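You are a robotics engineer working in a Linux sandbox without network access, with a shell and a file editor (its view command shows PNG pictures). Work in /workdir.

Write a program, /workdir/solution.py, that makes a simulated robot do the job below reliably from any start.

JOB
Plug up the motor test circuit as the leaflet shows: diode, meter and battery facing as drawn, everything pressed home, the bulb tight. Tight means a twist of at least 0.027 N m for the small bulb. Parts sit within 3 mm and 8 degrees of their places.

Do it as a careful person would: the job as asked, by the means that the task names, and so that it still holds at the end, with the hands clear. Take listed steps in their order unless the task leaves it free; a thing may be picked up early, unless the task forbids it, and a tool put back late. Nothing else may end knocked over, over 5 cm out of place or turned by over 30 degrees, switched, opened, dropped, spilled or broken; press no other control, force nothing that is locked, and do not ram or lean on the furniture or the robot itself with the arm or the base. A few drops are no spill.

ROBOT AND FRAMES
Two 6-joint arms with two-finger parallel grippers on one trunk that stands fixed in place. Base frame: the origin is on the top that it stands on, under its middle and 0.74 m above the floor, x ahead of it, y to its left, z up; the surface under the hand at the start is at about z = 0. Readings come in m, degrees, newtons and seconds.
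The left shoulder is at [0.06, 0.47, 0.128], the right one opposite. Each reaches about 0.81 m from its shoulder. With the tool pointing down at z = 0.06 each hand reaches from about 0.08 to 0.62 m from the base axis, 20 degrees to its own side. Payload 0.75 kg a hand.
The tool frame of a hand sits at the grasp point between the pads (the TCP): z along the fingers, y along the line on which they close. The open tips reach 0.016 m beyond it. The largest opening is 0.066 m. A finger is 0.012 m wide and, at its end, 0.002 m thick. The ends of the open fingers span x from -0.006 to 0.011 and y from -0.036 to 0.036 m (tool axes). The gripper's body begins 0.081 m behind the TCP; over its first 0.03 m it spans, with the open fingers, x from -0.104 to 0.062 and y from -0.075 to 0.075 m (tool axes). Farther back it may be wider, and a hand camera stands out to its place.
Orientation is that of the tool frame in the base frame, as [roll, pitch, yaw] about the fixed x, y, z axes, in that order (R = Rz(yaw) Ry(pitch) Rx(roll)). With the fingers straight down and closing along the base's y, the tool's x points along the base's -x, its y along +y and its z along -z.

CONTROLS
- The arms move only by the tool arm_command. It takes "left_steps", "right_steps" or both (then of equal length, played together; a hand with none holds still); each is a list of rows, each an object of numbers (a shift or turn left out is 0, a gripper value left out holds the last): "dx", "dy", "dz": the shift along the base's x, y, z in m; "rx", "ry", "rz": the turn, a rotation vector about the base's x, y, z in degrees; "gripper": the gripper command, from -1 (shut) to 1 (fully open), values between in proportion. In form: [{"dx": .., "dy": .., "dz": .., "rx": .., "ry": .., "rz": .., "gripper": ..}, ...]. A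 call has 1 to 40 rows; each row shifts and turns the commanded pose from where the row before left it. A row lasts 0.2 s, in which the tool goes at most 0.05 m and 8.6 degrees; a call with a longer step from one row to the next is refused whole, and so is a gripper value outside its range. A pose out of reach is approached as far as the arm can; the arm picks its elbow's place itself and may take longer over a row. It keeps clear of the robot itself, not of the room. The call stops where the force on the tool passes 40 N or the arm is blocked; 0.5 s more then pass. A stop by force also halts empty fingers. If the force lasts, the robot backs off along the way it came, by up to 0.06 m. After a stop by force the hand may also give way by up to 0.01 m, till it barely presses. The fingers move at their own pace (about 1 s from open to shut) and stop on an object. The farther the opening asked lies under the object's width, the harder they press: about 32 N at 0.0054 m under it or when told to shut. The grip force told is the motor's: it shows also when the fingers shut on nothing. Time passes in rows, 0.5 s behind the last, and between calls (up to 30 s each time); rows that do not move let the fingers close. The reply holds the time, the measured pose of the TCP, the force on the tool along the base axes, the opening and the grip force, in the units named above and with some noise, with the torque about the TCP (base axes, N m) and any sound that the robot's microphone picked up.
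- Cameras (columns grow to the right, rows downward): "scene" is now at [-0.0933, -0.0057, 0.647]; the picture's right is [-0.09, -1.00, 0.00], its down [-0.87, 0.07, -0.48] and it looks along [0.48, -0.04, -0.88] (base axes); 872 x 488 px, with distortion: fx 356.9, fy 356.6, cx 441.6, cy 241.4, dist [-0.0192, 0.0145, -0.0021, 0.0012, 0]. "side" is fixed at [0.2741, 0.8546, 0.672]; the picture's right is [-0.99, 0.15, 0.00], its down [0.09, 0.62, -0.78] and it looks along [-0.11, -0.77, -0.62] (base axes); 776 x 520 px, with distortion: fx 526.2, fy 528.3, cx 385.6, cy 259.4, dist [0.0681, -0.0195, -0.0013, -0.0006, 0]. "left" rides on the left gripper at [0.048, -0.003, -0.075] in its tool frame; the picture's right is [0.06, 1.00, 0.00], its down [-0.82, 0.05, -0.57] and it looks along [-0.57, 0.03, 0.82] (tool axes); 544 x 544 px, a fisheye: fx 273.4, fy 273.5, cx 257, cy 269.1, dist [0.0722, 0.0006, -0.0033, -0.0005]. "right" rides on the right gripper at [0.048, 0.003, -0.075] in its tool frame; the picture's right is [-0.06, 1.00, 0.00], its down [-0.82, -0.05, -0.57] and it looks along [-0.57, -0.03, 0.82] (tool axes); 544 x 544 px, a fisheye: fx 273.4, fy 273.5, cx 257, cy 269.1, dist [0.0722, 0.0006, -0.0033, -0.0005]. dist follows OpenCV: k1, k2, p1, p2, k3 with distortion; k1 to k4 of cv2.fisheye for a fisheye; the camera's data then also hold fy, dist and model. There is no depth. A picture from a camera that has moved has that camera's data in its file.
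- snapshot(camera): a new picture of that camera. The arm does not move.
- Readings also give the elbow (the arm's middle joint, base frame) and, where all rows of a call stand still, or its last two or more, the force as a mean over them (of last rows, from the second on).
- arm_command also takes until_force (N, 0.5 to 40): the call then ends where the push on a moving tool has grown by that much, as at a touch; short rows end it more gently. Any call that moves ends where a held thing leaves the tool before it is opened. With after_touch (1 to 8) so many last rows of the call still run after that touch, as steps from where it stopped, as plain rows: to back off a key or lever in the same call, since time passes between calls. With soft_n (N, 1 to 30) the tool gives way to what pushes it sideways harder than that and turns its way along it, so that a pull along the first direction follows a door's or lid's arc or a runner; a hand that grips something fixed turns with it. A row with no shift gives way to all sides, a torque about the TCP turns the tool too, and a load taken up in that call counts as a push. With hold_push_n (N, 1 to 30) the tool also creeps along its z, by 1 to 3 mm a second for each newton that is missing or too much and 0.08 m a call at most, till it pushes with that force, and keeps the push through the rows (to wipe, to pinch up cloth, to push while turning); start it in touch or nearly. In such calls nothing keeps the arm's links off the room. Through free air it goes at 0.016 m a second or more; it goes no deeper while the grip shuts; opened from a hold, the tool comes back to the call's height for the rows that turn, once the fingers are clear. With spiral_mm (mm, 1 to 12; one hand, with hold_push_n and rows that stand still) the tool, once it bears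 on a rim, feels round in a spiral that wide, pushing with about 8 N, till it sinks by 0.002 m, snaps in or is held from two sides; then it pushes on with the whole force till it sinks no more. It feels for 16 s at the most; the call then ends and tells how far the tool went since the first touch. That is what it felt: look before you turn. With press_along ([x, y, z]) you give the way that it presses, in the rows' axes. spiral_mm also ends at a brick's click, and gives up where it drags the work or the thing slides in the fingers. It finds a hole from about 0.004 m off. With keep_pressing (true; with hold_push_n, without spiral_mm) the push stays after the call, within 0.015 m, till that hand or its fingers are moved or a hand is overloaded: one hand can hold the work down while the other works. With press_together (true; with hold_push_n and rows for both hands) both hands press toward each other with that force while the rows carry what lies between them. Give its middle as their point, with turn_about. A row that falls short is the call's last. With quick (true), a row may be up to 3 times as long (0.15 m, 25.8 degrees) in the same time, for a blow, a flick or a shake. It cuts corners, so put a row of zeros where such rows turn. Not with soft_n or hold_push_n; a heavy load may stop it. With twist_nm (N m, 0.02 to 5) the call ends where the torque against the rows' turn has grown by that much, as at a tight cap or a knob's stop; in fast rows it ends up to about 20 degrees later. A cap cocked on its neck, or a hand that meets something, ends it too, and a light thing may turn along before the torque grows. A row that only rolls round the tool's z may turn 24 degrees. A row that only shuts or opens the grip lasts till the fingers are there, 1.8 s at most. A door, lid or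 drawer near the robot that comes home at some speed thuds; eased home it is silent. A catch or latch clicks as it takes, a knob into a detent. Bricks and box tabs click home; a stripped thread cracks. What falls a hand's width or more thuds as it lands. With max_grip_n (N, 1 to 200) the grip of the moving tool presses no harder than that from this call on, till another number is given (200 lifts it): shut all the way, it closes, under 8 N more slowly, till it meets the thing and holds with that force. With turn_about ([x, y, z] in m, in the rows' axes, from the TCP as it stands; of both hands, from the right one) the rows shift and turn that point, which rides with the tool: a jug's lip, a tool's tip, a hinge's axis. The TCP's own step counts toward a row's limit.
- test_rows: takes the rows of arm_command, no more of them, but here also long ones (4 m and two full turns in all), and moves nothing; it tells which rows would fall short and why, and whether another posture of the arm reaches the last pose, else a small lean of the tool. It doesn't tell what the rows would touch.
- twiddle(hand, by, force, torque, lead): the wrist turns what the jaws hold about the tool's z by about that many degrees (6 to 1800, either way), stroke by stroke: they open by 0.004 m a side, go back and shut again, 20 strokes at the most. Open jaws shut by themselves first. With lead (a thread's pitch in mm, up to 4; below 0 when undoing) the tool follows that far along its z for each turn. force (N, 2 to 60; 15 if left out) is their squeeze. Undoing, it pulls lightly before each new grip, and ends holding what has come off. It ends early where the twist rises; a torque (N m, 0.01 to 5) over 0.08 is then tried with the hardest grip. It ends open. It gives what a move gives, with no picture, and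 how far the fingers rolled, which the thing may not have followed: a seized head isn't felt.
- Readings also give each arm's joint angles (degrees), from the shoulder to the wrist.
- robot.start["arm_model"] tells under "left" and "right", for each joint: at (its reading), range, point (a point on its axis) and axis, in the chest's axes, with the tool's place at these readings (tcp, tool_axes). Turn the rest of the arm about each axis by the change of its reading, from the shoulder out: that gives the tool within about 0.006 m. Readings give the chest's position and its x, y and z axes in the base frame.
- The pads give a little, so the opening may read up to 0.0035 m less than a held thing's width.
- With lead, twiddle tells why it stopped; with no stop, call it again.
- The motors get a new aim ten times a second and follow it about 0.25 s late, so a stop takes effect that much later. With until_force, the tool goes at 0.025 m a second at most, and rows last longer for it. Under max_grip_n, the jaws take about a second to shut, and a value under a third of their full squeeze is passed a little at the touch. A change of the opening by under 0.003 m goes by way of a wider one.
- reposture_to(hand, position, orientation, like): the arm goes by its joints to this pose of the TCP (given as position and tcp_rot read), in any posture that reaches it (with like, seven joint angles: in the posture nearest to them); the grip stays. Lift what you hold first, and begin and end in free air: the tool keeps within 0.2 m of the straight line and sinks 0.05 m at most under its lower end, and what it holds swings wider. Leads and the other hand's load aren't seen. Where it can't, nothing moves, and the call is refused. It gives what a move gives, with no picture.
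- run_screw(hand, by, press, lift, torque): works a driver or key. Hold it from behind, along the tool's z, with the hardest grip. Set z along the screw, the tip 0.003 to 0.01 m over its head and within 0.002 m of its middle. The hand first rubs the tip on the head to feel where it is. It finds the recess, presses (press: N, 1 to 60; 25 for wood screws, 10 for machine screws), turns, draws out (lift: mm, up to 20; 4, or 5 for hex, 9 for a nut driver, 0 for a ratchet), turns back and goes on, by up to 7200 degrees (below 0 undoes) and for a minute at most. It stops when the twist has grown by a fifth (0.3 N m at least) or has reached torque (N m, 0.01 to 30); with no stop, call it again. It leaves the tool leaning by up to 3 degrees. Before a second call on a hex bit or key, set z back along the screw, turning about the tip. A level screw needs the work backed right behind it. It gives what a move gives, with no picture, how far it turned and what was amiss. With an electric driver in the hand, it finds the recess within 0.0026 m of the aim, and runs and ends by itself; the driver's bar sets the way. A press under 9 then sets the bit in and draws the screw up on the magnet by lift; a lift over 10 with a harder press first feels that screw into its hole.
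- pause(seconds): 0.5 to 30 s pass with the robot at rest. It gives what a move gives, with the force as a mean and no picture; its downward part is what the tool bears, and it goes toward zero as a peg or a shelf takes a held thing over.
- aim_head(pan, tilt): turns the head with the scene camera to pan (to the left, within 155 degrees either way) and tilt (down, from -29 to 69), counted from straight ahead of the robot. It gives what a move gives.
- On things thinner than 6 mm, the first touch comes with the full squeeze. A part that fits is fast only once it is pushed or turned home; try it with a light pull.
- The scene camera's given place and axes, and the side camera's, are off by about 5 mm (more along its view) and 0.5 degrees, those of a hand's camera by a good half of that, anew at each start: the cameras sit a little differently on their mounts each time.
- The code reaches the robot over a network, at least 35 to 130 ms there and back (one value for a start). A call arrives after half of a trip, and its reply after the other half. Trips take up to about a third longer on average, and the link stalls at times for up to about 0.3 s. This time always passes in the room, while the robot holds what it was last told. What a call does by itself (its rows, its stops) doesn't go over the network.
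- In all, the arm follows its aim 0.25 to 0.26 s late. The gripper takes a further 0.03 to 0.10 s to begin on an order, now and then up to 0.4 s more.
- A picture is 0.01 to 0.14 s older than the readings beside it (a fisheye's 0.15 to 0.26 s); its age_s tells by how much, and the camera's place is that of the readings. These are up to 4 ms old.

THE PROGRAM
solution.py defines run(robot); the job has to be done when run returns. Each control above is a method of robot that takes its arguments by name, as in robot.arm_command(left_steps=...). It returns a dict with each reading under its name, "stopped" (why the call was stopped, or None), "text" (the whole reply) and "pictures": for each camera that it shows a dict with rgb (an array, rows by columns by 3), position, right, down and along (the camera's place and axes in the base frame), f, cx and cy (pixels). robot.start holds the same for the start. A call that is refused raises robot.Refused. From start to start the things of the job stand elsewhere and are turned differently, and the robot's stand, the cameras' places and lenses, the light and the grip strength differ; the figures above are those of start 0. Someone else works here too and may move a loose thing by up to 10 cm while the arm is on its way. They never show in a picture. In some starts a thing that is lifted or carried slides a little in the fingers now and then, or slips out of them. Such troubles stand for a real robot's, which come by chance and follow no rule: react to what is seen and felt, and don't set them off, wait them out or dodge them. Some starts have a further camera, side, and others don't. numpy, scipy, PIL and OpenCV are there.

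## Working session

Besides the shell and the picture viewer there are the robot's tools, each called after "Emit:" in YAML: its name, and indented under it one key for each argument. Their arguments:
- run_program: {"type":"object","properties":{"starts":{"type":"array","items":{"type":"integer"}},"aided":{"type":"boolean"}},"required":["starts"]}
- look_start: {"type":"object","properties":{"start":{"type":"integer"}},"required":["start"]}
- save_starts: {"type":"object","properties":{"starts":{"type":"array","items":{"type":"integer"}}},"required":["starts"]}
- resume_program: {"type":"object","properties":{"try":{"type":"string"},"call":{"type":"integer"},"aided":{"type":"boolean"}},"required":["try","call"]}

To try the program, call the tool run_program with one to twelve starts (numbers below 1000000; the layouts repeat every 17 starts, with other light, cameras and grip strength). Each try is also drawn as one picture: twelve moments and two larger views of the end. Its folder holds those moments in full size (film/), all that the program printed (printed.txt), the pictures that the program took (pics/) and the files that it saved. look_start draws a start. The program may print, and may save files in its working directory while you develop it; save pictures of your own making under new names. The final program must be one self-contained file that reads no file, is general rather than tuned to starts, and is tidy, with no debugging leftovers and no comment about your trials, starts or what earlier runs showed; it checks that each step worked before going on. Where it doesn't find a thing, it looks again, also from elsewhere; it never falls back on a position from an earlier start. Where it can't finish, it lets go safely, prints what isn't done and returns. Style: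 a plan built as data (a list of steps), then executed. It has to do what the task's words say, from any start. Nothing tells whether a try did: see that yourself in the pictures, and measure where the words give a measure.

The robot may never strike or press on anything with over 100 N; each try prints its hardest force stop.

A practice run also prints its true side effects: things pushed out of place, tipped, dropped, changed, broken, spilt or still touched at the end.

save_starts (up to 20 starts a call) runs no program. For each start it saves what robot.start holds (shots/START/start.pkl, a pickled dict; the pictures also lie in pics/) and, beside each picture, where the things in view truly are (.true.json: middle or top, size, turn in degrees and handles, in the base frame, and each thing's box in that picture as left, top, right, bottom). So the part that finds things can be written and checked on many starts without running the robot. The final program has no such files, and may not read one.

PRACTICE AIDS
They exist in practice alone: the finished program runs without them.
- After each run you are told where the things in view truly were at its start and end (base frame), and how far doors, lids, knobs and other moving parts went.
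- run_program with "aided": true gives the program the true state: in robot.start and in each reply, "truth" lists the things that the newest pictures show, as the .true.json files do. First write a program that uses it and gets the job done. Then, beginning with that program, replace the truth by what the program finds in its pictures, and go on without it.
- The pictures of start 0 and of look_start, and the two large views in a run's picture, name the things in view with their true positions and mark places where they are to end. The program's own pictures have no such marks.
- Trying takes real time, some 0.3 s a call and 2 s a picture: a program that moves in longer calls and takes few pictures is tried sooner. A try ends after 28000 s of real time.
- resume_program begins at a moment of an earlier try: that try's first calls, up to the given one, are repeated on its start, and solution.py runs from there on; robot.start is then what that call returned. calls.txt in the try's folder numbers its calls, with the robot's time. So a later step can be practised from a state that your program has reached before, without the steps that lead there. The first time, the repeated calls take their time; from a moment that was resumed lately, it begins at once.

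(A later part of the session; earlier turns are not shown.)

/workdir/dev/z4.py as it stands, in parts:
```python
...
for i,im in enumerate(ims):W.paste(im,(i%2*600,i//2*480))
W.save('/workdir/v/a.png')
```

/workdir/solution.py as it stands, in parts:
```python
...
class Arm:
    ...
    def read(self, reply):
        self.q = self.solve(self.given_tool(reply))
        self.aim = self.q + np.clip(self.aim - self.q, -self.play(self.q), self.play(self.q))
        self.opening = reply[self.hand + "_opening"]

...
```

Emit:
run_program:
  starts: [114,115,116,117,118,119,120,121,122,123]
  aided: false

```text
start 114: the program ran to its end; ended at 1164 s after 690 calls; force stops 0; side effects: none; picture: runs/038_start114/film.png
truly, at the start (base frame, m): link plug middle [0.187, -0.008, 0.019], turned 30.0 degrees; current meter middle [0.352, 0.397, 0.019], turned 146.0 degrees; bulb holder middle [0.473, 0.352, 0.022], turned -155.0 degrees; link plug middle [0.409, 0.199, 0.019], turned -110.0 degrees; fuse plug middle [0.155, 0.214, 0.01], turned 87.0 degrees; battery plug middle [0.292, 0.421, 0.015], turned 132.0 degrees; diode plug middle [0.432, -0.394, 0.01], turned 18.0 degrees; link plug middle [0.146, -0.162, 0.018], turned 66.0 degrees; resistor plug middle [0.309, -0.436, 0.01], turned -46.0 degrees; motor plug middle [0.442, -0.281, 0.028], turned 70.0 degrees; link plug middle [0.152, -0.315, 0.007], turned -124.0 degrees; speed control middle [0.468, -0.025, 0.035], turned -121.0 degrees; small bulb middle [0.297, 0.282, 0.026], turned -164.0 degrees; control knob middle [0.424, 0.394, 0.008], turned 60.0 degrees; test propeller middle [0.224, -0.27, 0.027], turned -90.0 degrees; motor test board middle [0.34, 0.0, 0.024],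 turned -90.0 degrees
truly, at the end (base frame, m): link plug middle [0.397, -0.107, 0.04], turned -90.0 degrees; current meter middle [0.397, 0.109, 0.041], turned -90.0 degrees; bulb holder middle [0.341, 0.036, 0.042], turned 90.0 degrees; link plug middle [0.341, 0.109, 0.04], turned 90.0 degrees; fuse plug middle [0.285, 0.037, 0.04], turned -90.0 degrees; battery plug middle [0.285, 0.109, 0.044], turned -90.0 degrees; diode plug middle [0.397, -0.036, 0.04], turned -90.0 degrees; link plug middle [0.341, -0.107, 0.04], turned -90.0 degrees; resistor plug middle [0.341, -0.036, 0.04], turned -90.0 degrees; motor plug middle [0.397, 0.038, 0.063], turned -90.0 degrees; link plug middle [0.285, -0.036, 0.04], turned -90.0 degrees; speed control middle [0.285, -0.108, 0.046], turned -90.0 degrees; small bulb middle [0.341, 0.036, 0.066], turned -2.0 degrees; control knob middle [0.285, -0.109, 0.066], turned 89.0 degrees; test propeller middle [0.397, 0.034, 0.1], turned 112.0 degrees; green club t-shirt middle [0.619, 0.41, 0.035], its own corners (two of the hem, then the upper outer ends) [[0.538, 0.415, 0.002], [0.614, 0.433, 0.001], [0.635, 0.312, 0.001], [0.558, 0.483, 0.003]], the middle of its top edge [0.71, 0.358, 0.002], 17% lying open

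start 115: the program ran to its end; ended at 1035 s after 604 calls; force stops 0; side effects: none; picture: runs/038_start115/film.png
truly, at the start (base frame, m): link plug middle [0.213, 0.105, 0.019], turned 179.0 degrees; current meter middle [0.514, 0.259, 0.019], turned -159.0 degrees; bulb holder middle [0.123, 0.205, 0.01], turned 107.0 degrees; link plug middle [0.167, 0.383, 0.013], turned -3.0 degrees; fuse plug middle [0.452, 0.361, 0.03], turned 153.0 degrees; battery plug middle [0.221, 0.274, 0.027], turned 2.0 degrees; diode plug middle [0.221, 0.052, 0.03], turned -94.0 degrees; link plug middle [0.301, -0.402, 0.018], turned 175.0 degrees; resistor plug middle [0.189, -0.412, 0.01], turned -42.0 degrees; motor plug middle [0.55, -0.306, 0.016], turned 112.0 degrees; link plug middle [0.24, -0.329, 0.019], turned -52.0 degrees; speed control middle [0.203, -0.118, 0.035], turned 92.0 degrees; small bulb middle [0.336, 0.25, 0.026], turned 111.0 degrees; control knob middle [0.292, 0.382, 0.011], turned 179.0 degrees; test propeller middle [0.224, -0.27, 0.027], turned -90.0 degrees; motor test board middle [0.34, 0.0, 0.024], turned -90.0 degrees
truly, at the end (base frame, m): link plug middle [0.341, 0.108, 0.04], turned -90.0 degrees; current meter middle [0.397, 0.108, 0.041], turned -90.0 degrees; bulb holder middle [0.341, 0.036, 0.042], turned -90.0 degrees; link plug middle [0.285, -0.036, 0.04], turned -90.0 degrees; fuse plug middle [0.285, 0.036, 0.04], turned 90.0 degrees; battery plug middle [0.285, 0.109, 0.044], turned -90.0 degrees; diode plug middle [0.397, -0.036, 0.041], turned -90.0 degrees; link plug middle [0.341, -0.108, 0.04], turned 90.0 degrees; resistor plug middle [0.341, -0.036, 0.04], turned -90.0 degrees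; motor plug middle [0.397, 0.036, 0.063], turned 90.0 degrees; link plug middle [0.397, -0.108, 0.04], turned -90.0 degrees; speed control middle [0.285, -0.108, 0.045], turned -90.0 degrees; small bulb middle [0.341, 0.036, 0.066], turned -125.0 degrees; control knob middle [0.285, -0.108, 0.065], turned 84.0 degrees; test propeller middle [0.397, 0.03, 0.1], turned 112.0 degrees; blue club t-shirt middle [0.62, -0.412, 0.037], its own corners (two of the hem, then the upper outer ends) [[0.632, -0.48, 0.002], [0.602, -0.435, 0.002], [0.61, -0.302, 0.001], [0.683, -0.426, 0.005]], the middle of its top edge [0.627, -0.375, 0.056], 17% lying open

start 116: the program ran to its end; ended at 1267 s after 741 calls; force stops 0; side effects: none; picture: runs/038_start116/film.png
truly, at the start (base frame, m): link plug middle [0.402, 0.301, 0.019], turned -20.0 degrees; current meter middle [0.448, 0.363, 0.031], turned -173.0 degrees; bulb holder middle [0.463, 0.285, 0.022], turned 6.0 degrees; link plug middle [0.262, 0.18, 0.019], turned 95.0 degrees; fuse plug middle [0.255, 0.259, 0.022], turned -89.0 degrees; battery plug middle [0.496, 0.226, 0.015], turned 98.0 degrees; diode plug middle [0.177, -0.39, 0.018], turned 55.0 degrees; link plug middle [0.504, 0.0, 0.018], turned -92.0 degrees; resistor plug middle [0.401, -0.276, 0.022], turned -41.0 degrees; motor plug middle [0.114, -0.107, 0.017], turned -31.0 degrees; link plug middle [0.265, -0.39, 0.018], turned 146.0 degrees; speed control middle [0.321, -0.338, 0.029], turned -91.0 degrees; small bulb middle [0.313, 0.411, 0.014], turned -177.0 degrees; control knob middle [0.147, 0.308, 0.008], turned 137.0 degrees; test propeller middle [0.224, -0.27, 0.027], turned -90.0 degrees; blue club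 t-shirt middle [0.62, -0.412, 0.037], its own corners (two of the hem, then the upper outer ends) [[0.632, -0.48, 0.002], [0.602, -0.435, 0.002], [0.61, -0.302, 0.001], [0.683, -0.426, 0.005]], the middle of its top edge [0.627, -0.375, 0.056], 17% lying open
truly, at the end (base frame, m): link plug middle [0.285, -0.035, 0.04], turned -90.0 degrees; current meter middle [0.397, 0.108, 0.041], turned -90.0 degrees; bulb holder middle [0.341, 0.036, 0.042], turned -90.0 degrees; link plug middle [0.341, 0.108, 0.04], turned -90.0 degrees; fuse plug middle [0.285, 0.037, 0.04], turned 90.0 degrees; battery plug middle [0.285, 0.109, 0.044], turned -90.0 degrees; diode plug middle [0.397, -0.036, 0.04], turned -90.0 degrees; link plug middle [0.397, -0.108, 0.04], turned -90.0 degrees; resistor plug middle [0.341, -0.036, 0.04], turned 90.0 degrees; motor plug middle [0.397, 0.035, 0.063], turned 90.0 degrees; link plug middle [0.341, -0.108, 0.04], turned 90.0 degrees; speed control middle [0.285, -0.108, 0.045], turned 90.0 degrees; small bulb middle [0.341, 0.036, 0.066], turned -31.0 degrees; control knob middle [0.285, -0.108, 0.065], turned -88.0 degrees; test propeller middle [0.397, 0.029, 0.1], turned 112.0 degrees; blue club t-shirt middle [0.62, -0.412, 0.037], its own corners (two of the hem, then the upper outer ends) [[0.632, -0.48, 0.002], [0.602, -0.435, 0.002], [0.61, -0.302, 0.001], [0.683, -0.426, 0.005]], the middle of its top edge [0.627, -0.375, 0.056], 17% lying open
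link: the left arm was stopped: stopped in row 7 (left hand): the held thing left the tool; the commanded pose is now the measured one

start 117: the program ran to its end; ended at 1165 s after 652 calls; force stops 0; side effects: none; picture: runs/038_start117/film.png
truly, at the start (base frame, m): link plug middle [0.354, 0.197, 0.019], turned 25.0 degrees; current meter middle [0.319, 0.413, 0.019], turned 59.0 degrees; bulb holder middle [0.118, 0.298, 0.022], turned 60.0 degrees; link plug middle [0.374, 0.337, 0.019], turned 115.0 degrees; fuse plug middle [0.016, 0.207, 0.01], turned -9.0 degrees; battery plug middle [0.029, 0.096, 0.022], turned -90.0 degrees; diode plug middle [0.003, -0.267, 0.01], turned -120.0 degrees; link plug middle [0.369, 0.05, 0.019], turned 88.0 degrees; resistor plug middle [0.223, -0.32, 0.022], turned -107.0 degrees; motor plug middle [0.282, -0.459, 0.016], turned 169.0 degrees; link plug middle [0.236, -0.403, 0.018], turned 103.0 degrees; speed control middle [0.267, -0.323, 0.037], turned 45.0 degrees; small bulb middle [0.368, 0.395, 0.014], turned 161.0 degrees; control knob middle [0.315, 0.267, 0.02], turned -148.0 degrees; test propeller middle [0.124, -0.27, 0.027], turned -90.0 degrees; circuit leaflet middle [0.51, -0.003, 0.133], turned -90.0 degrees
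truly, at the end (base frame, m): link plug middle [0.241, 0.108, 0.04], turned 90.0 degrees; current meter middle [0.297, 0.107, 0.041], turned -90.0 degrees; bulb holder middle [0.241, 0.035, 0.042], turned -90.0 degrees; link plug middle [0.185, -0.036, 0.04], turned 90.0 degrees; fuse plug middle [0.185, 0.036, 0.04], turned 90.0 degrees; battery plug middle [0.185, 0.107, 0.044], turned -90.0 degrees; diode plug middle [0.297, -0.037, 0.04], turned -90.0 degrees; link plug middle [0.297, -0.108, 0.04], turned 90.0 degrees; resistor plug middle [0.241, -0.037, 0.04], turned -90.0 degrees; motor plug middle [0.297, 0.035, 0.062], turned -90.0 degrees; link plug middle [0.241, -0.108, 0.04], turned -90.0 degrees; speed control middle [0.185, -0.109, 0.045], turned -90.0 degrees; small bulb middle [0.241, 0.035, 0.066], turned -2.0 degrees; control knob middle [0.185, -0.109, 0.065], turned -148.0 degrees; test propeller middle [0.292, 0.033, 0.099], turned 51.0 degrees; blue club t-shirt middle [0.52, -0.412, 0.037], its own corners (two of the hem, then the upper outer ends) [[0.532, -0.48, 0.002], [0.502, -0.435, 0.002], [0.51, -0.302, 0.001], [0.583, -0.426, 0.005]], the middle of its top edge [0.527, -0.375, 0.056], 17% lying open
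link: it did not go in

start 118: the program ran to its end; ended at 1241 s after 679 calls; force stops 1, the hardest at 40 N; side effects: none; picture: runs/038_start118/film.png
truly, at the start (base frame, m): link plug middle [0.155, 0.352, 0.007], turned -98.0 degrees; current meter middle [0.494, 0.262, 0.019], turned 102.0 degrees; bulb holder middle [0.394, 0.19, 0.022], turned 90.0 degrees; link plug middle [0.244, 0.365, 0.019], turned 119.0 degrees; fuse plug middle [0.323, 0.285, 0.022], turned 69.0 degrees; battery plug middle [0.164, 0.305, 0.021], turned -168.0 degrees; diode plug middle [0.222, -0.427, 0.01], turned -171.0 degrees; link plug middle [0.16, -0.202, 0.018], turned -90.0 degrees; resistor plug middle [0.293, -0.177, 0.022], turned 10.0 degrees; motor plug middle [0.1, -0.283, 0.016], turned 47.0 degrees; link plug middle [0.364, -0.369, 0.019], turned -132.0 degrees; speed control middle [0.449, -0.386, 0.023], turned 66.0 degrees; small bulb middle [0.195, -0.109, 0.026], turned -165.0 degrees; control knob middle [0.347, 0.398, 0.008], turned -143.0 degrees; test propeller middle [0.224, -0.27, 0.027], turned -90.0 degrees; motor test board middle [0.34, 0.0, 0.024], turned -90.0 degrees
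truly, at the end (base frame, m): link plug middle [0.285, -0.037, 0.04], turned -90.0 degrees; current meter middle [0.396, 0.108, 0.041], turned -90.0 degrees; bulb holder middle [0.341, 0.035, 0.042], turned -90.0 degrees; link plug middle [0.34, 0.107, 0.04], turned 90.0 degrees; fuse plug middle [0.285, 0.036, 0.04], turned -90.0 degrees; battery plug middle [0.284, 0.107, 0.044], turned -90.0 degrees; diode plug middle [0.397, -0.036, 0.04], turned -90.0 degrees; link plug middle [0.397, -0.108, 0.04], turned -90.0 degrees; resistor plug middle [0.341, -0.037, 0.04], turned 90.0 degrees; motor plug middle [0.397, 0.037, 0.063], turned 90.0 degrees; link plug middle [0.341, -0.109, 0.041], turned -90.0 degrees; speed control middle [0.285, -0.109, 0.045], turned -90.0 degrees; small bulb middle [0.341, 0.035, 0.066], turned -88.0 degrees; control knob middle [0.285, -0.109, 0.065], turned -57.0 degrees; test propeller middle [0.397, 0.034, 0.101], turned 112.0 degrees; green club t-shirt middle [0.619, 0.41, 0.035], its own corners (two of the hem, then the upper outer ends) [[0.538, 0.415, 0.002], [0.614, 0.433, 0.001], [0.635, 0.312, 0.001], [0.558, 0.483, 0.003]], the middle of its top edge [0.71, 0.358, 0.002], 17% lying open
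link: there was no good way to its place from where it lay

start 119: the program ran to its end; ended at 1326 s after 730 calls; force stops 0; side effects: none; picture: runs/038_start119/film.png
truly, at the start (base frame, m): link plug middle [0.12, 0.292, 0.007], turned -149.0 degrees; current meter middle [0.223, 0.389, 0.015], turned 9.0 degrees; bulb holder middle [0.441, 0.416, 0.01], turned -153.0 degrees; link plug middle [0.426, 0.18, 0.019], turned -147.0 degrees; fuse plug middle [0.164, 0.273, 0.018], turned 84.0 degrees; battery plug middle [0.379, 0.271, 0.029], turned -12.0 degrees; diode plug middle [0.465, -0.458, 0.018], turned 93.0 degrees; link plug middle [0.189, -0.125, 0.019], turned 131.0 degrees; resistor plug middle [0.152, -0.266, 0.01], turned -154.0 degrees; motor plug middle [0.394, -0.251, 0.028], turned 22.0 degrees; link plug middle [0.205, -0.353, 0.019], turned -14.0 degrees; speed control middle [0.512, -0.376, 0.015], turned -127.0 degrees; small bulb middle [0.219, -0.01, 0.026], turned -97.0 degrees; control knob middle [0.131, 0.142, 0.008], turned -17.0 degrees; test propeller middle [0.224, -0.27, 0.027], turned -90.0 degrees; motor test board middle [0.34, 0.0, 0.024], turned -90.0 degrees
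truly, at the end (base frame, m): link plug middle [0.285, -0.035, 0.04], turned 90.0 degrees; current meter middle [0.397, 0.109, 0.041], turned -90.0 degrees; bulb holder middle [0.341, 0.036, 0.042], turned 90.0 degrees; link plug middle [0.341, 0.109, 0.04], turned 90.0 degrees; fuse plug middle [0.285, 0.037, 0.04], turned 90.0 degrees; battery plug middle [0.285, 0.109, 0.044], turned -90.0 degrees; diode plug middle [0.397, -0.036, 0.041], turned -90.0 degrees; link plug middle [0.397, -0.108, 0.04], turned 90.0 degrees; resistor plug middle [0.341, -0.036, 0.04], turned 90.0 degrees; motor plug middle [0.397, 0.037, 0.063], turned 90.0 degrees; link plug middle [0.341, -0.108, 0.04], turned 90.0 degrees; speed control middle [0.285, -0.108, 0.045], turned 90.0 degrees; small bulb middle [0.341, 0.036, 0.066], turned 114.0 degrees; control knob middle [0.285, -0.108, 0.065], turned -172.0 degrees; test propeller middle [0.397, 0.033, 0.1], turned 111.0 degrees; green club t-shirt middle [0.619, 0.41, 0.035], its own corners (two of the hem, then the upper outer ends) [[0.538, 0.415, 0.002], [0.614, 0.433, 0.001], [0.635, 0.312, 0.001], [0.558, 0.483, 0.003]], the middle of its top edge [0.711, 0.358, 0.002], 17% lying open
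diode: no way to its place from this grasp
battery: it is not where it was

start 120: the program ran to its end; ended at 1145 s after 659 calls; force stops 0; side effects: none; picture: runs/038_start120/film.png
truly, at the start (base frame, m): link plug middle [0.14, 0.347, 0.007], turned 3.0 degrees; current meter middle [0.332, 0.339, 0.019], turned 132.0 degrees; bulb holder middle [0.224, 0.361, 0.01], turned 49.0 degrees; link plug middle [0.234, 0.144, 0.019], turned 59.0 degrees; fuse plug middle [0.208, 0.195, 0.022], turned -72.0 degrees; battery plug middle [0.407, 0.341, 0.022], turned -96.0 degrees; diode plug middle [0.39, -0.468, 0.018], turned 17.0 degrees; link plug middle [0.23, -0.448, 0.018], turned -14.0 degrees; resistor plug middle [0.213, -0.223, 0.022], turned -177.0 degrees; motor plug middle [0.275, -0.345, 0.028], turned -18.0 degrees; link plug middle [0.128, -0.183, 0.019], turned 51.0 degrees; speed control middle [0.458, -0.418, 0.02], turned -106.0 degrees; small bulb middle [0.401, 0.237, 0.026], turned 48.0 degrees; control knob middle [0.148, 0.163, 0.02], turned 120.0 degrees; test propeller middle [0.174, -0.32, 0.027], turned -90.0 degrees; motor test board middle [0.29, -0.05, 0.024], turned -90.0 degrees
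truly, at the end (base frame, m): link plug middle [0.235, -0.087, 0.04], turned -90.0 degrees; current meter middle [0.347, 0.057, 0.041], turned -90.0 degrees; bulb holder middle [0.291, -0.015, 0.042], turned -90.0 degrees; link plug middle [0.291, 0.057, 0.04], turned -90.0 degrees; fuse plug middle [0.235, -0.015, 0.04], turned 90.0 degrees; battery plug middle [0.235, 0.057, 0.044], turned -90.0 degrees; diode plug middle [0.347, -0.087, 0.041], turned -90.0 degrees; link plug middle [0.291, -0.159, 0.04], turned 90.0 degrees; resistor plug middle [0.291, -0.087, 0.04], turned -90.0 degrees; motor plug middle [0.347, -0.014, 0.062], turned -90.0 degrees; link plug middle [0.347, -0.159, 0.04], turned 90.0 degrees; speed control middle [0.235, -0.159, 0.045], turned 90.0 degrees; small bulb middle [0.291, -0.015, 0.066], turned -158.0 degrees; control knob middle [0.235, -0.159, 0.065], turned -136.0 degrees; test propeller middle [0.347, -0.019, 0.099], turned 112.0 degrees; blue club t-shirt middle [0.57, -0.461, 0.037], its own corners (two of the hem, then the upper outer ends) [[0.582, -0.53, 0.002], [0.552, -0.485, 0.002], [0.56, -0.352, 0.001], [0.633, -0.476, 0.005]], the middle of its top edge [0.578, -0.424, 0.055], 17% lying open

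start 121: the program ran to its end; ended at 1225 s after 698 calls; force stops 1, the hardest at 40 N; side effects: none; picture: runs/038_start121/film.png
truly, at the start (base frame, m): link plug middle [0.267, 0.306, 0.019], turned -9.0 degrees; current meter middle [0.392, 0.331, 0.019], turned -141.0 degrees; bulb holder middle [0.327, 0.112, 0.032], turned 2.0 degrees; link plug middle [0.172, 0.372, 0.007], turned 29.0 degrees; fuse plug middle [0.307, 0.369, 0.018], turned 149.0 degrees; battery plug middle [0.077, 0.189, 0.015], turned -142.0 degrees; diode plug middle [0.282, -0.447, 0.018], turned 88.0 degrees; link plug middle [0.094, -0.299, 0.007], turned -152.0 degrees; resistor plug middle [0.224, -0.238, 0.022], turned 63.0 degrees; motor plug middle [0.075, -0.241, 0.016], turned -16.0 degrees; link plug middle [0.442, -0.282, 0.014], turned -177.0 degrees; speed control middle [0.275, -0.345, 0.027], turned 108.0 degrees; small bulb middle [0.426, 0.141, 0.026], turned 132.0 degrees; control knob middle [0.415, 0.048, 0.02], turned -38.0 degrees; test propeller middle [0.174, -0.32, 0.027], turned -90.0 degrees; motor test board middle [0.29, -0.05, 0.024], turned -90.0 degrees
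truly, at the end (base frame, m): link plug middle [0.291, 0.057, 0.04], turned -90.0 degrees; current meter middle [0.347, 0.057, 0.041], turned -90.0 degrees; bulb holder middle [0.291, -0.015, 0.042], turned -90.0 degrees; link plug middle [0.235, -0.087, 0.04], turned -90.0 degrees; fuse plug middle [0.235, -0.015, 0.04], turned -90.0 degrees; battery plug middle [0.235, 0.057, 0.044], turned -90.0 degrees; diode plug middle [0.347, -0.087, 0.04], turned -90.0 degrees; link plug middle [0.291, -0.159, 0.04], turned 90.0 degrees; resistor plug middle [0.291, -0.087, 0.04], turned 90.0 degrees; motor plug middle [0.347, -0.015, 0.062], turned -90.0 degrees; link plug middle [0.347, -0.158, 0.04], turned -90.0 degrees; speed control middle [0.235, -0.159, 0.045], turned 90.0 degrees; small bulb middle [0.291, -0.015, 0.066], turned 173.0 degrees; control knob middle [0.235, -0.159, 0.065], turned 33.0 degrees; test propeller middle [0.349, -0.019, 0.099], turned 142.0 degrees; blue club t-shirt middle [0.57, -0.462, 0.037], its own corners (two of the hem, then the upper outer ends) [[0.583, -0.529, 0.002], [0.552, -0.485, 0.002], [0.561, -0.352, 0.001], [0.634, -0.476, 0.005]], the middle of its top edge [0.577, -0.425, 0.056], 17% lying open

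start 122: the program ran to its end; ended at 1189 s after 693 calls; force stops 0; side effects: none; picture: runs/038_start122/film.png
truly, at the start (base frame, m): link plug middle [0.182, 0.171, 0.019], turned 179.0 degrees; current meter middle [0.302, 0.274, 0.027], turned -11.0 degrees; bulb holder middle [0.279, 0.185, 0.022], turned 158.0 degrees; link plug middle [0.42, 0.399, 0.018], turned 175.0 degrees; fuse plug middle [0.154, 0.291, 0.018], turned -73.0 degrees; battery plug middle [0.396, 0.216, 0.027], turned -83.0 degrees; diode plug middle [0.392, -0.43, 0.01], turned -171.0 degrees; link plug middle [0.311, -0.29, 0.019], turned -39.0 degrees; resistor plug middle [0.151, -0.242, 0.01], turned -132.0 degrees; motor plug middle [0.254, -0.358, 0.026], turned 180.0 degrees; link plug middle [0.435, -0.386, 0.013], turned -93.0 degrees; speed control middle [0.461, -0.359, 0.035], turned 178.0 degrees; small bulb middle [0.198, 0.347, 0.026], turned -101.0 degrees; control knob middle [0.249, 0.389, 0.011], turned 5.0 degrees; test propeller middle [0.224, -0.27, 0.027], turned -90.0 degrees; motor test board middle [0.34, 0.0, 0.024], turned -90.0 degrees
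truly, at the end (base frame, m): link plug middle [0.341, 0.108, 0.04], turned -90.0 degrees; current meter middle [0.397, 0.108, 0.041], turned -90.0 degrees; bulb holder middle [0.341, 0.036, 0.042], turned -90.0 degrees; link plug middle [0.285, -0.035, 0.04], turned -90.0 degrees; fuse plug middle [0.285, 0.037, 0.04], turned -90.0 degrees; battery plug middle [0.285, 0.109, 0.044], turned -90.0 degrees; diode plug middle [0.397, -0.036, 0.041], turned -90.0 degrees; link plug middle [0.396, -0.108, 0.04], turned -90.0 degrees; resistor plug middle [0.341, -0.036, 0.04], turned 90.0 degrees; motor plug middle [0.397, 0.038, 0.063], turned -90.0 degrees; link plug middle [0.34, -0.108, 0.041], turned -90.0 degrees; speed control middle [0.284, -0.107, 0.045], turned -90.0 degrees; small bulb middle [0.341, 0.036, 0.066], turned 127.0 degrees; control knob middle [0.284, -0.107, 0.065], turned 66.0 degrees; test propeller middle [0.397, 0.035, 0.101], turned 111.0 degrees; blue club t-shirt middle [0.62, -0.412, 0.037], its own corners (two of the hem, then the upper outer ends) [[0.632, -0.479, 0.002], [0.602, -0.435, 0.002], [0.611, -0.302, 0.001], [0.684, -0.426, 0.005]], the middle of its top edge [0.627, -0.375, 0.056], 17% lying open

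start 123: the program ran to its end; ended at 1114 s after 646 calls; force stops 0; side effects: none; picture: runs/038_start123/film.png
truly, at the start (base frame, m): link plug middle [0.278, 0.238, 0.019], turned 100.0 degrees; current meter middle [0.089, 0.238, 0.019], turned 12.0 degrees; bulb holder middle [0.428, 0.266, 0.022], turned -111.0 degrees; link plug middle [0.155, -0.072, 0.019], turned -135.0 degrees; fuse plug middle [0.312, 0.288, 0.032], turned 74.0 degrees; battery plug middle [0.172, 0.068, 0.027], turned 69.0 degrees; diode plug middle [0.485, -0.37, 0.01], turned 69.0 degrees; link plug middle [0.364, -0.452, 0.007], turned -4.0 degrees; resistor plug middle [0.329, -0.228, 0.022], turned -156.0 degrees; motor plug middle [0.122, -0.249, 0.04], turned 76.0 degrees; link plug middle [0.417, -0.432, 0.018], turned -32.0 degrees; speed control middle [0.349, -0.372, 0.029], turned 80.0 degrees; small bulb middle [0.108, 0.193, 0.014], turned -101.0 degrees; control knob middle [0.435, 0.34, 0.008], turned 95.0 degrees; test propeller middle [0.174, -0.32, 0.027], turned -90.0 degrees; motor test board middle [0.29, -0.05, 0.024], turned -90.0 degrees
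truly, at the end (base frame, m): link plug middle [0.291, 0.057, 0.04], turned -90.0 degrees; current meter middle [0.347, 0.057, 0.041], turned -90.0 degrees; bulb holder middle [0.291, -0.015, 0.042], turned -90.0 degrees; link plug middle [0.347, -0.159, 0.04], turned -90.0 degrees; fuse plug middle [0.235, -0.015, 0.04], turned 90.0 degrees; battery plug middle [0.235, 0.057, 0.044], turned -90.0 degrees; diode plug middle [0.347, -0.087, 0.041], turned -90.0 degrees; link plug middle [0.235, -0.087, 0.04], turned -90.0 degrees; resistor plug middle [0.291, -0.087, 0.04], turned -90.0 degrees; motor plug middle [0.347, -0.014, 0.063], turned -90.0 degrees; link plug middle [0.291, -0.159, 0.04], turned -90.0 degrees; speed control middle [0.235, -0.158, 0.046], turned 90.0 degrees; small bulb middle [0.291, -0.015, 0.066], turned 75.0 degrees; control knob middle [0.235, -0.157, 0.066], turned 124.0 degrees; test propeller middle [0.348, -0.007, 0.1], turned -82.0 degrees; blue club t-shirt middle [0.57, -0.462, 0.037], its own corners (two of the hem, then the upper outer ends) [[0.582, -0.53, 0.002], [0.552, -0.485, 0.002], [0.56, -0.352, 0.001], [0.633, -0.476, 0.005]], the middle of its top edge [0.577, -0.425, 0.056], 17% lying open
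```

```bash
cd /workdir/runs; python3 - <<'E'
import glob,cv2,numpy as np
ims=[]
for s in range(114,124):
    f=sorted(glob.glob(f'038_start{s}/film/*.png'))[-1]
    im=cv2.imread(f); h,w=im.shape[:2]
    c=cv2.resize(im[int(.12*h):int(.66*h),int(.33*w):int(.70*w)],(380,312),interpolation=cv2.INTER_CUBIC)
    cv2.putText(c,str(s),(5,22),0,.8,(0,255,255),2); ims.append(c)
cv2.imwrite('/workdir/v/a.png',np.vstack([np.hstack(ims[i:i+5]) for i in (0,5)]))
E
cd /workdir; cmp solution.py runs/038_start114/solution.py && echo "solution.py is the tested file"; python3 - <<'E'
import ast,re,collections
src=open('/workdir/solution.py').read();tree=ast.parse(src)
words=collections.Counter(re.findall(r'[A-Za-z_]\w*',src))
names=[n.name for n in ast.walk(tree) if isinstance(n,(ast.FunctionDef,ast.ClassDef))]+[t.id for n in tree.body if isinstance(n,ast.Assign) for x in n.targets for t in ast.walk(x) if isinstance(t,ast.Name)]
print('unused:',[n for n in names if words[n]<2 and not n.startswith('__')])
print('file/truth use:',re.findall(r'\bopen\(|imread|pickle|truth|np\.load|importlib',src))
print('prints:',len(re.findall(r'print\(',src)))
E
```

```text
solution.py is the tested file
unused: ['as_vector']
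file/truth use: []
prints: 4
```

View /workdir/v/a.png

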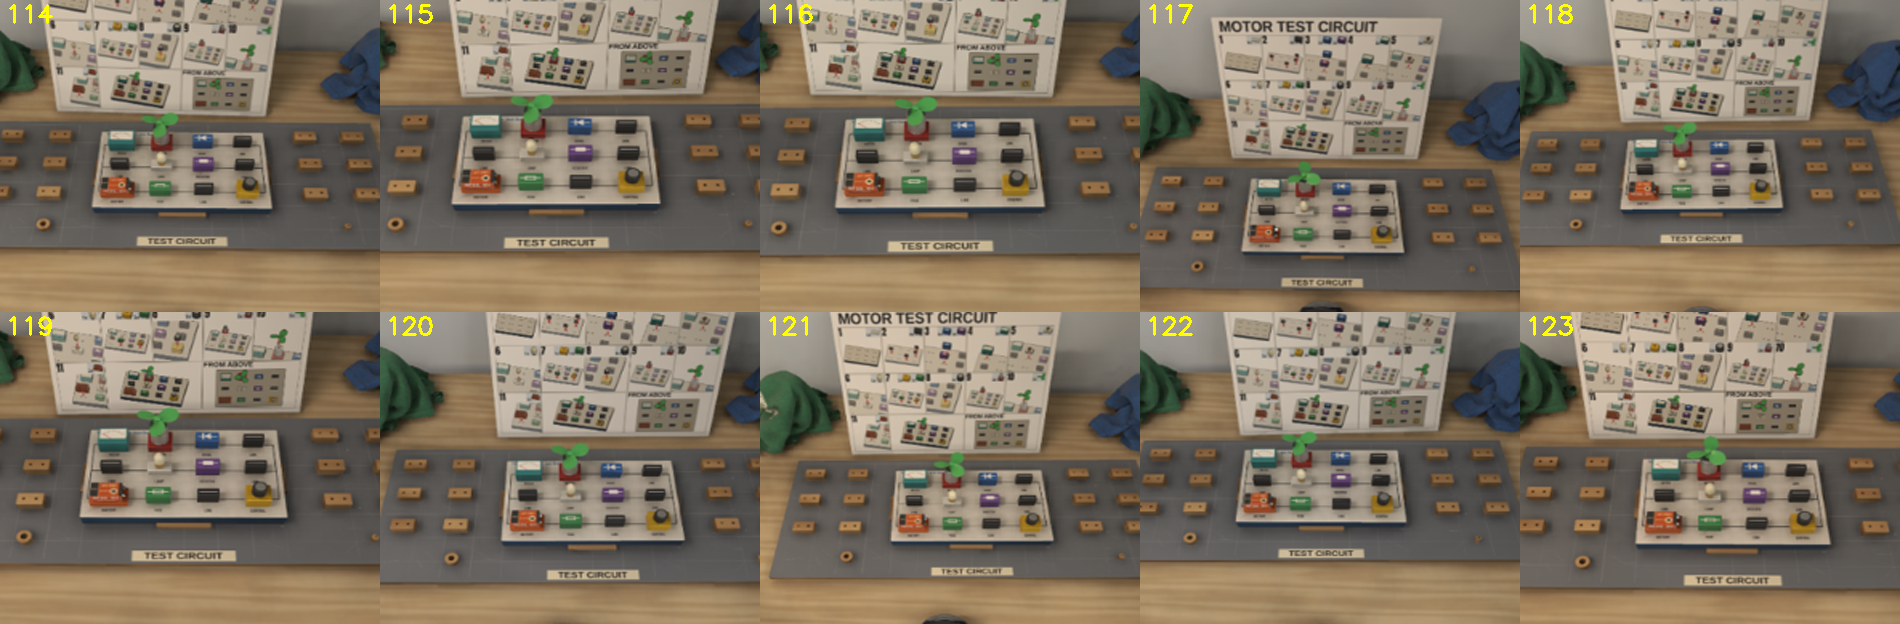

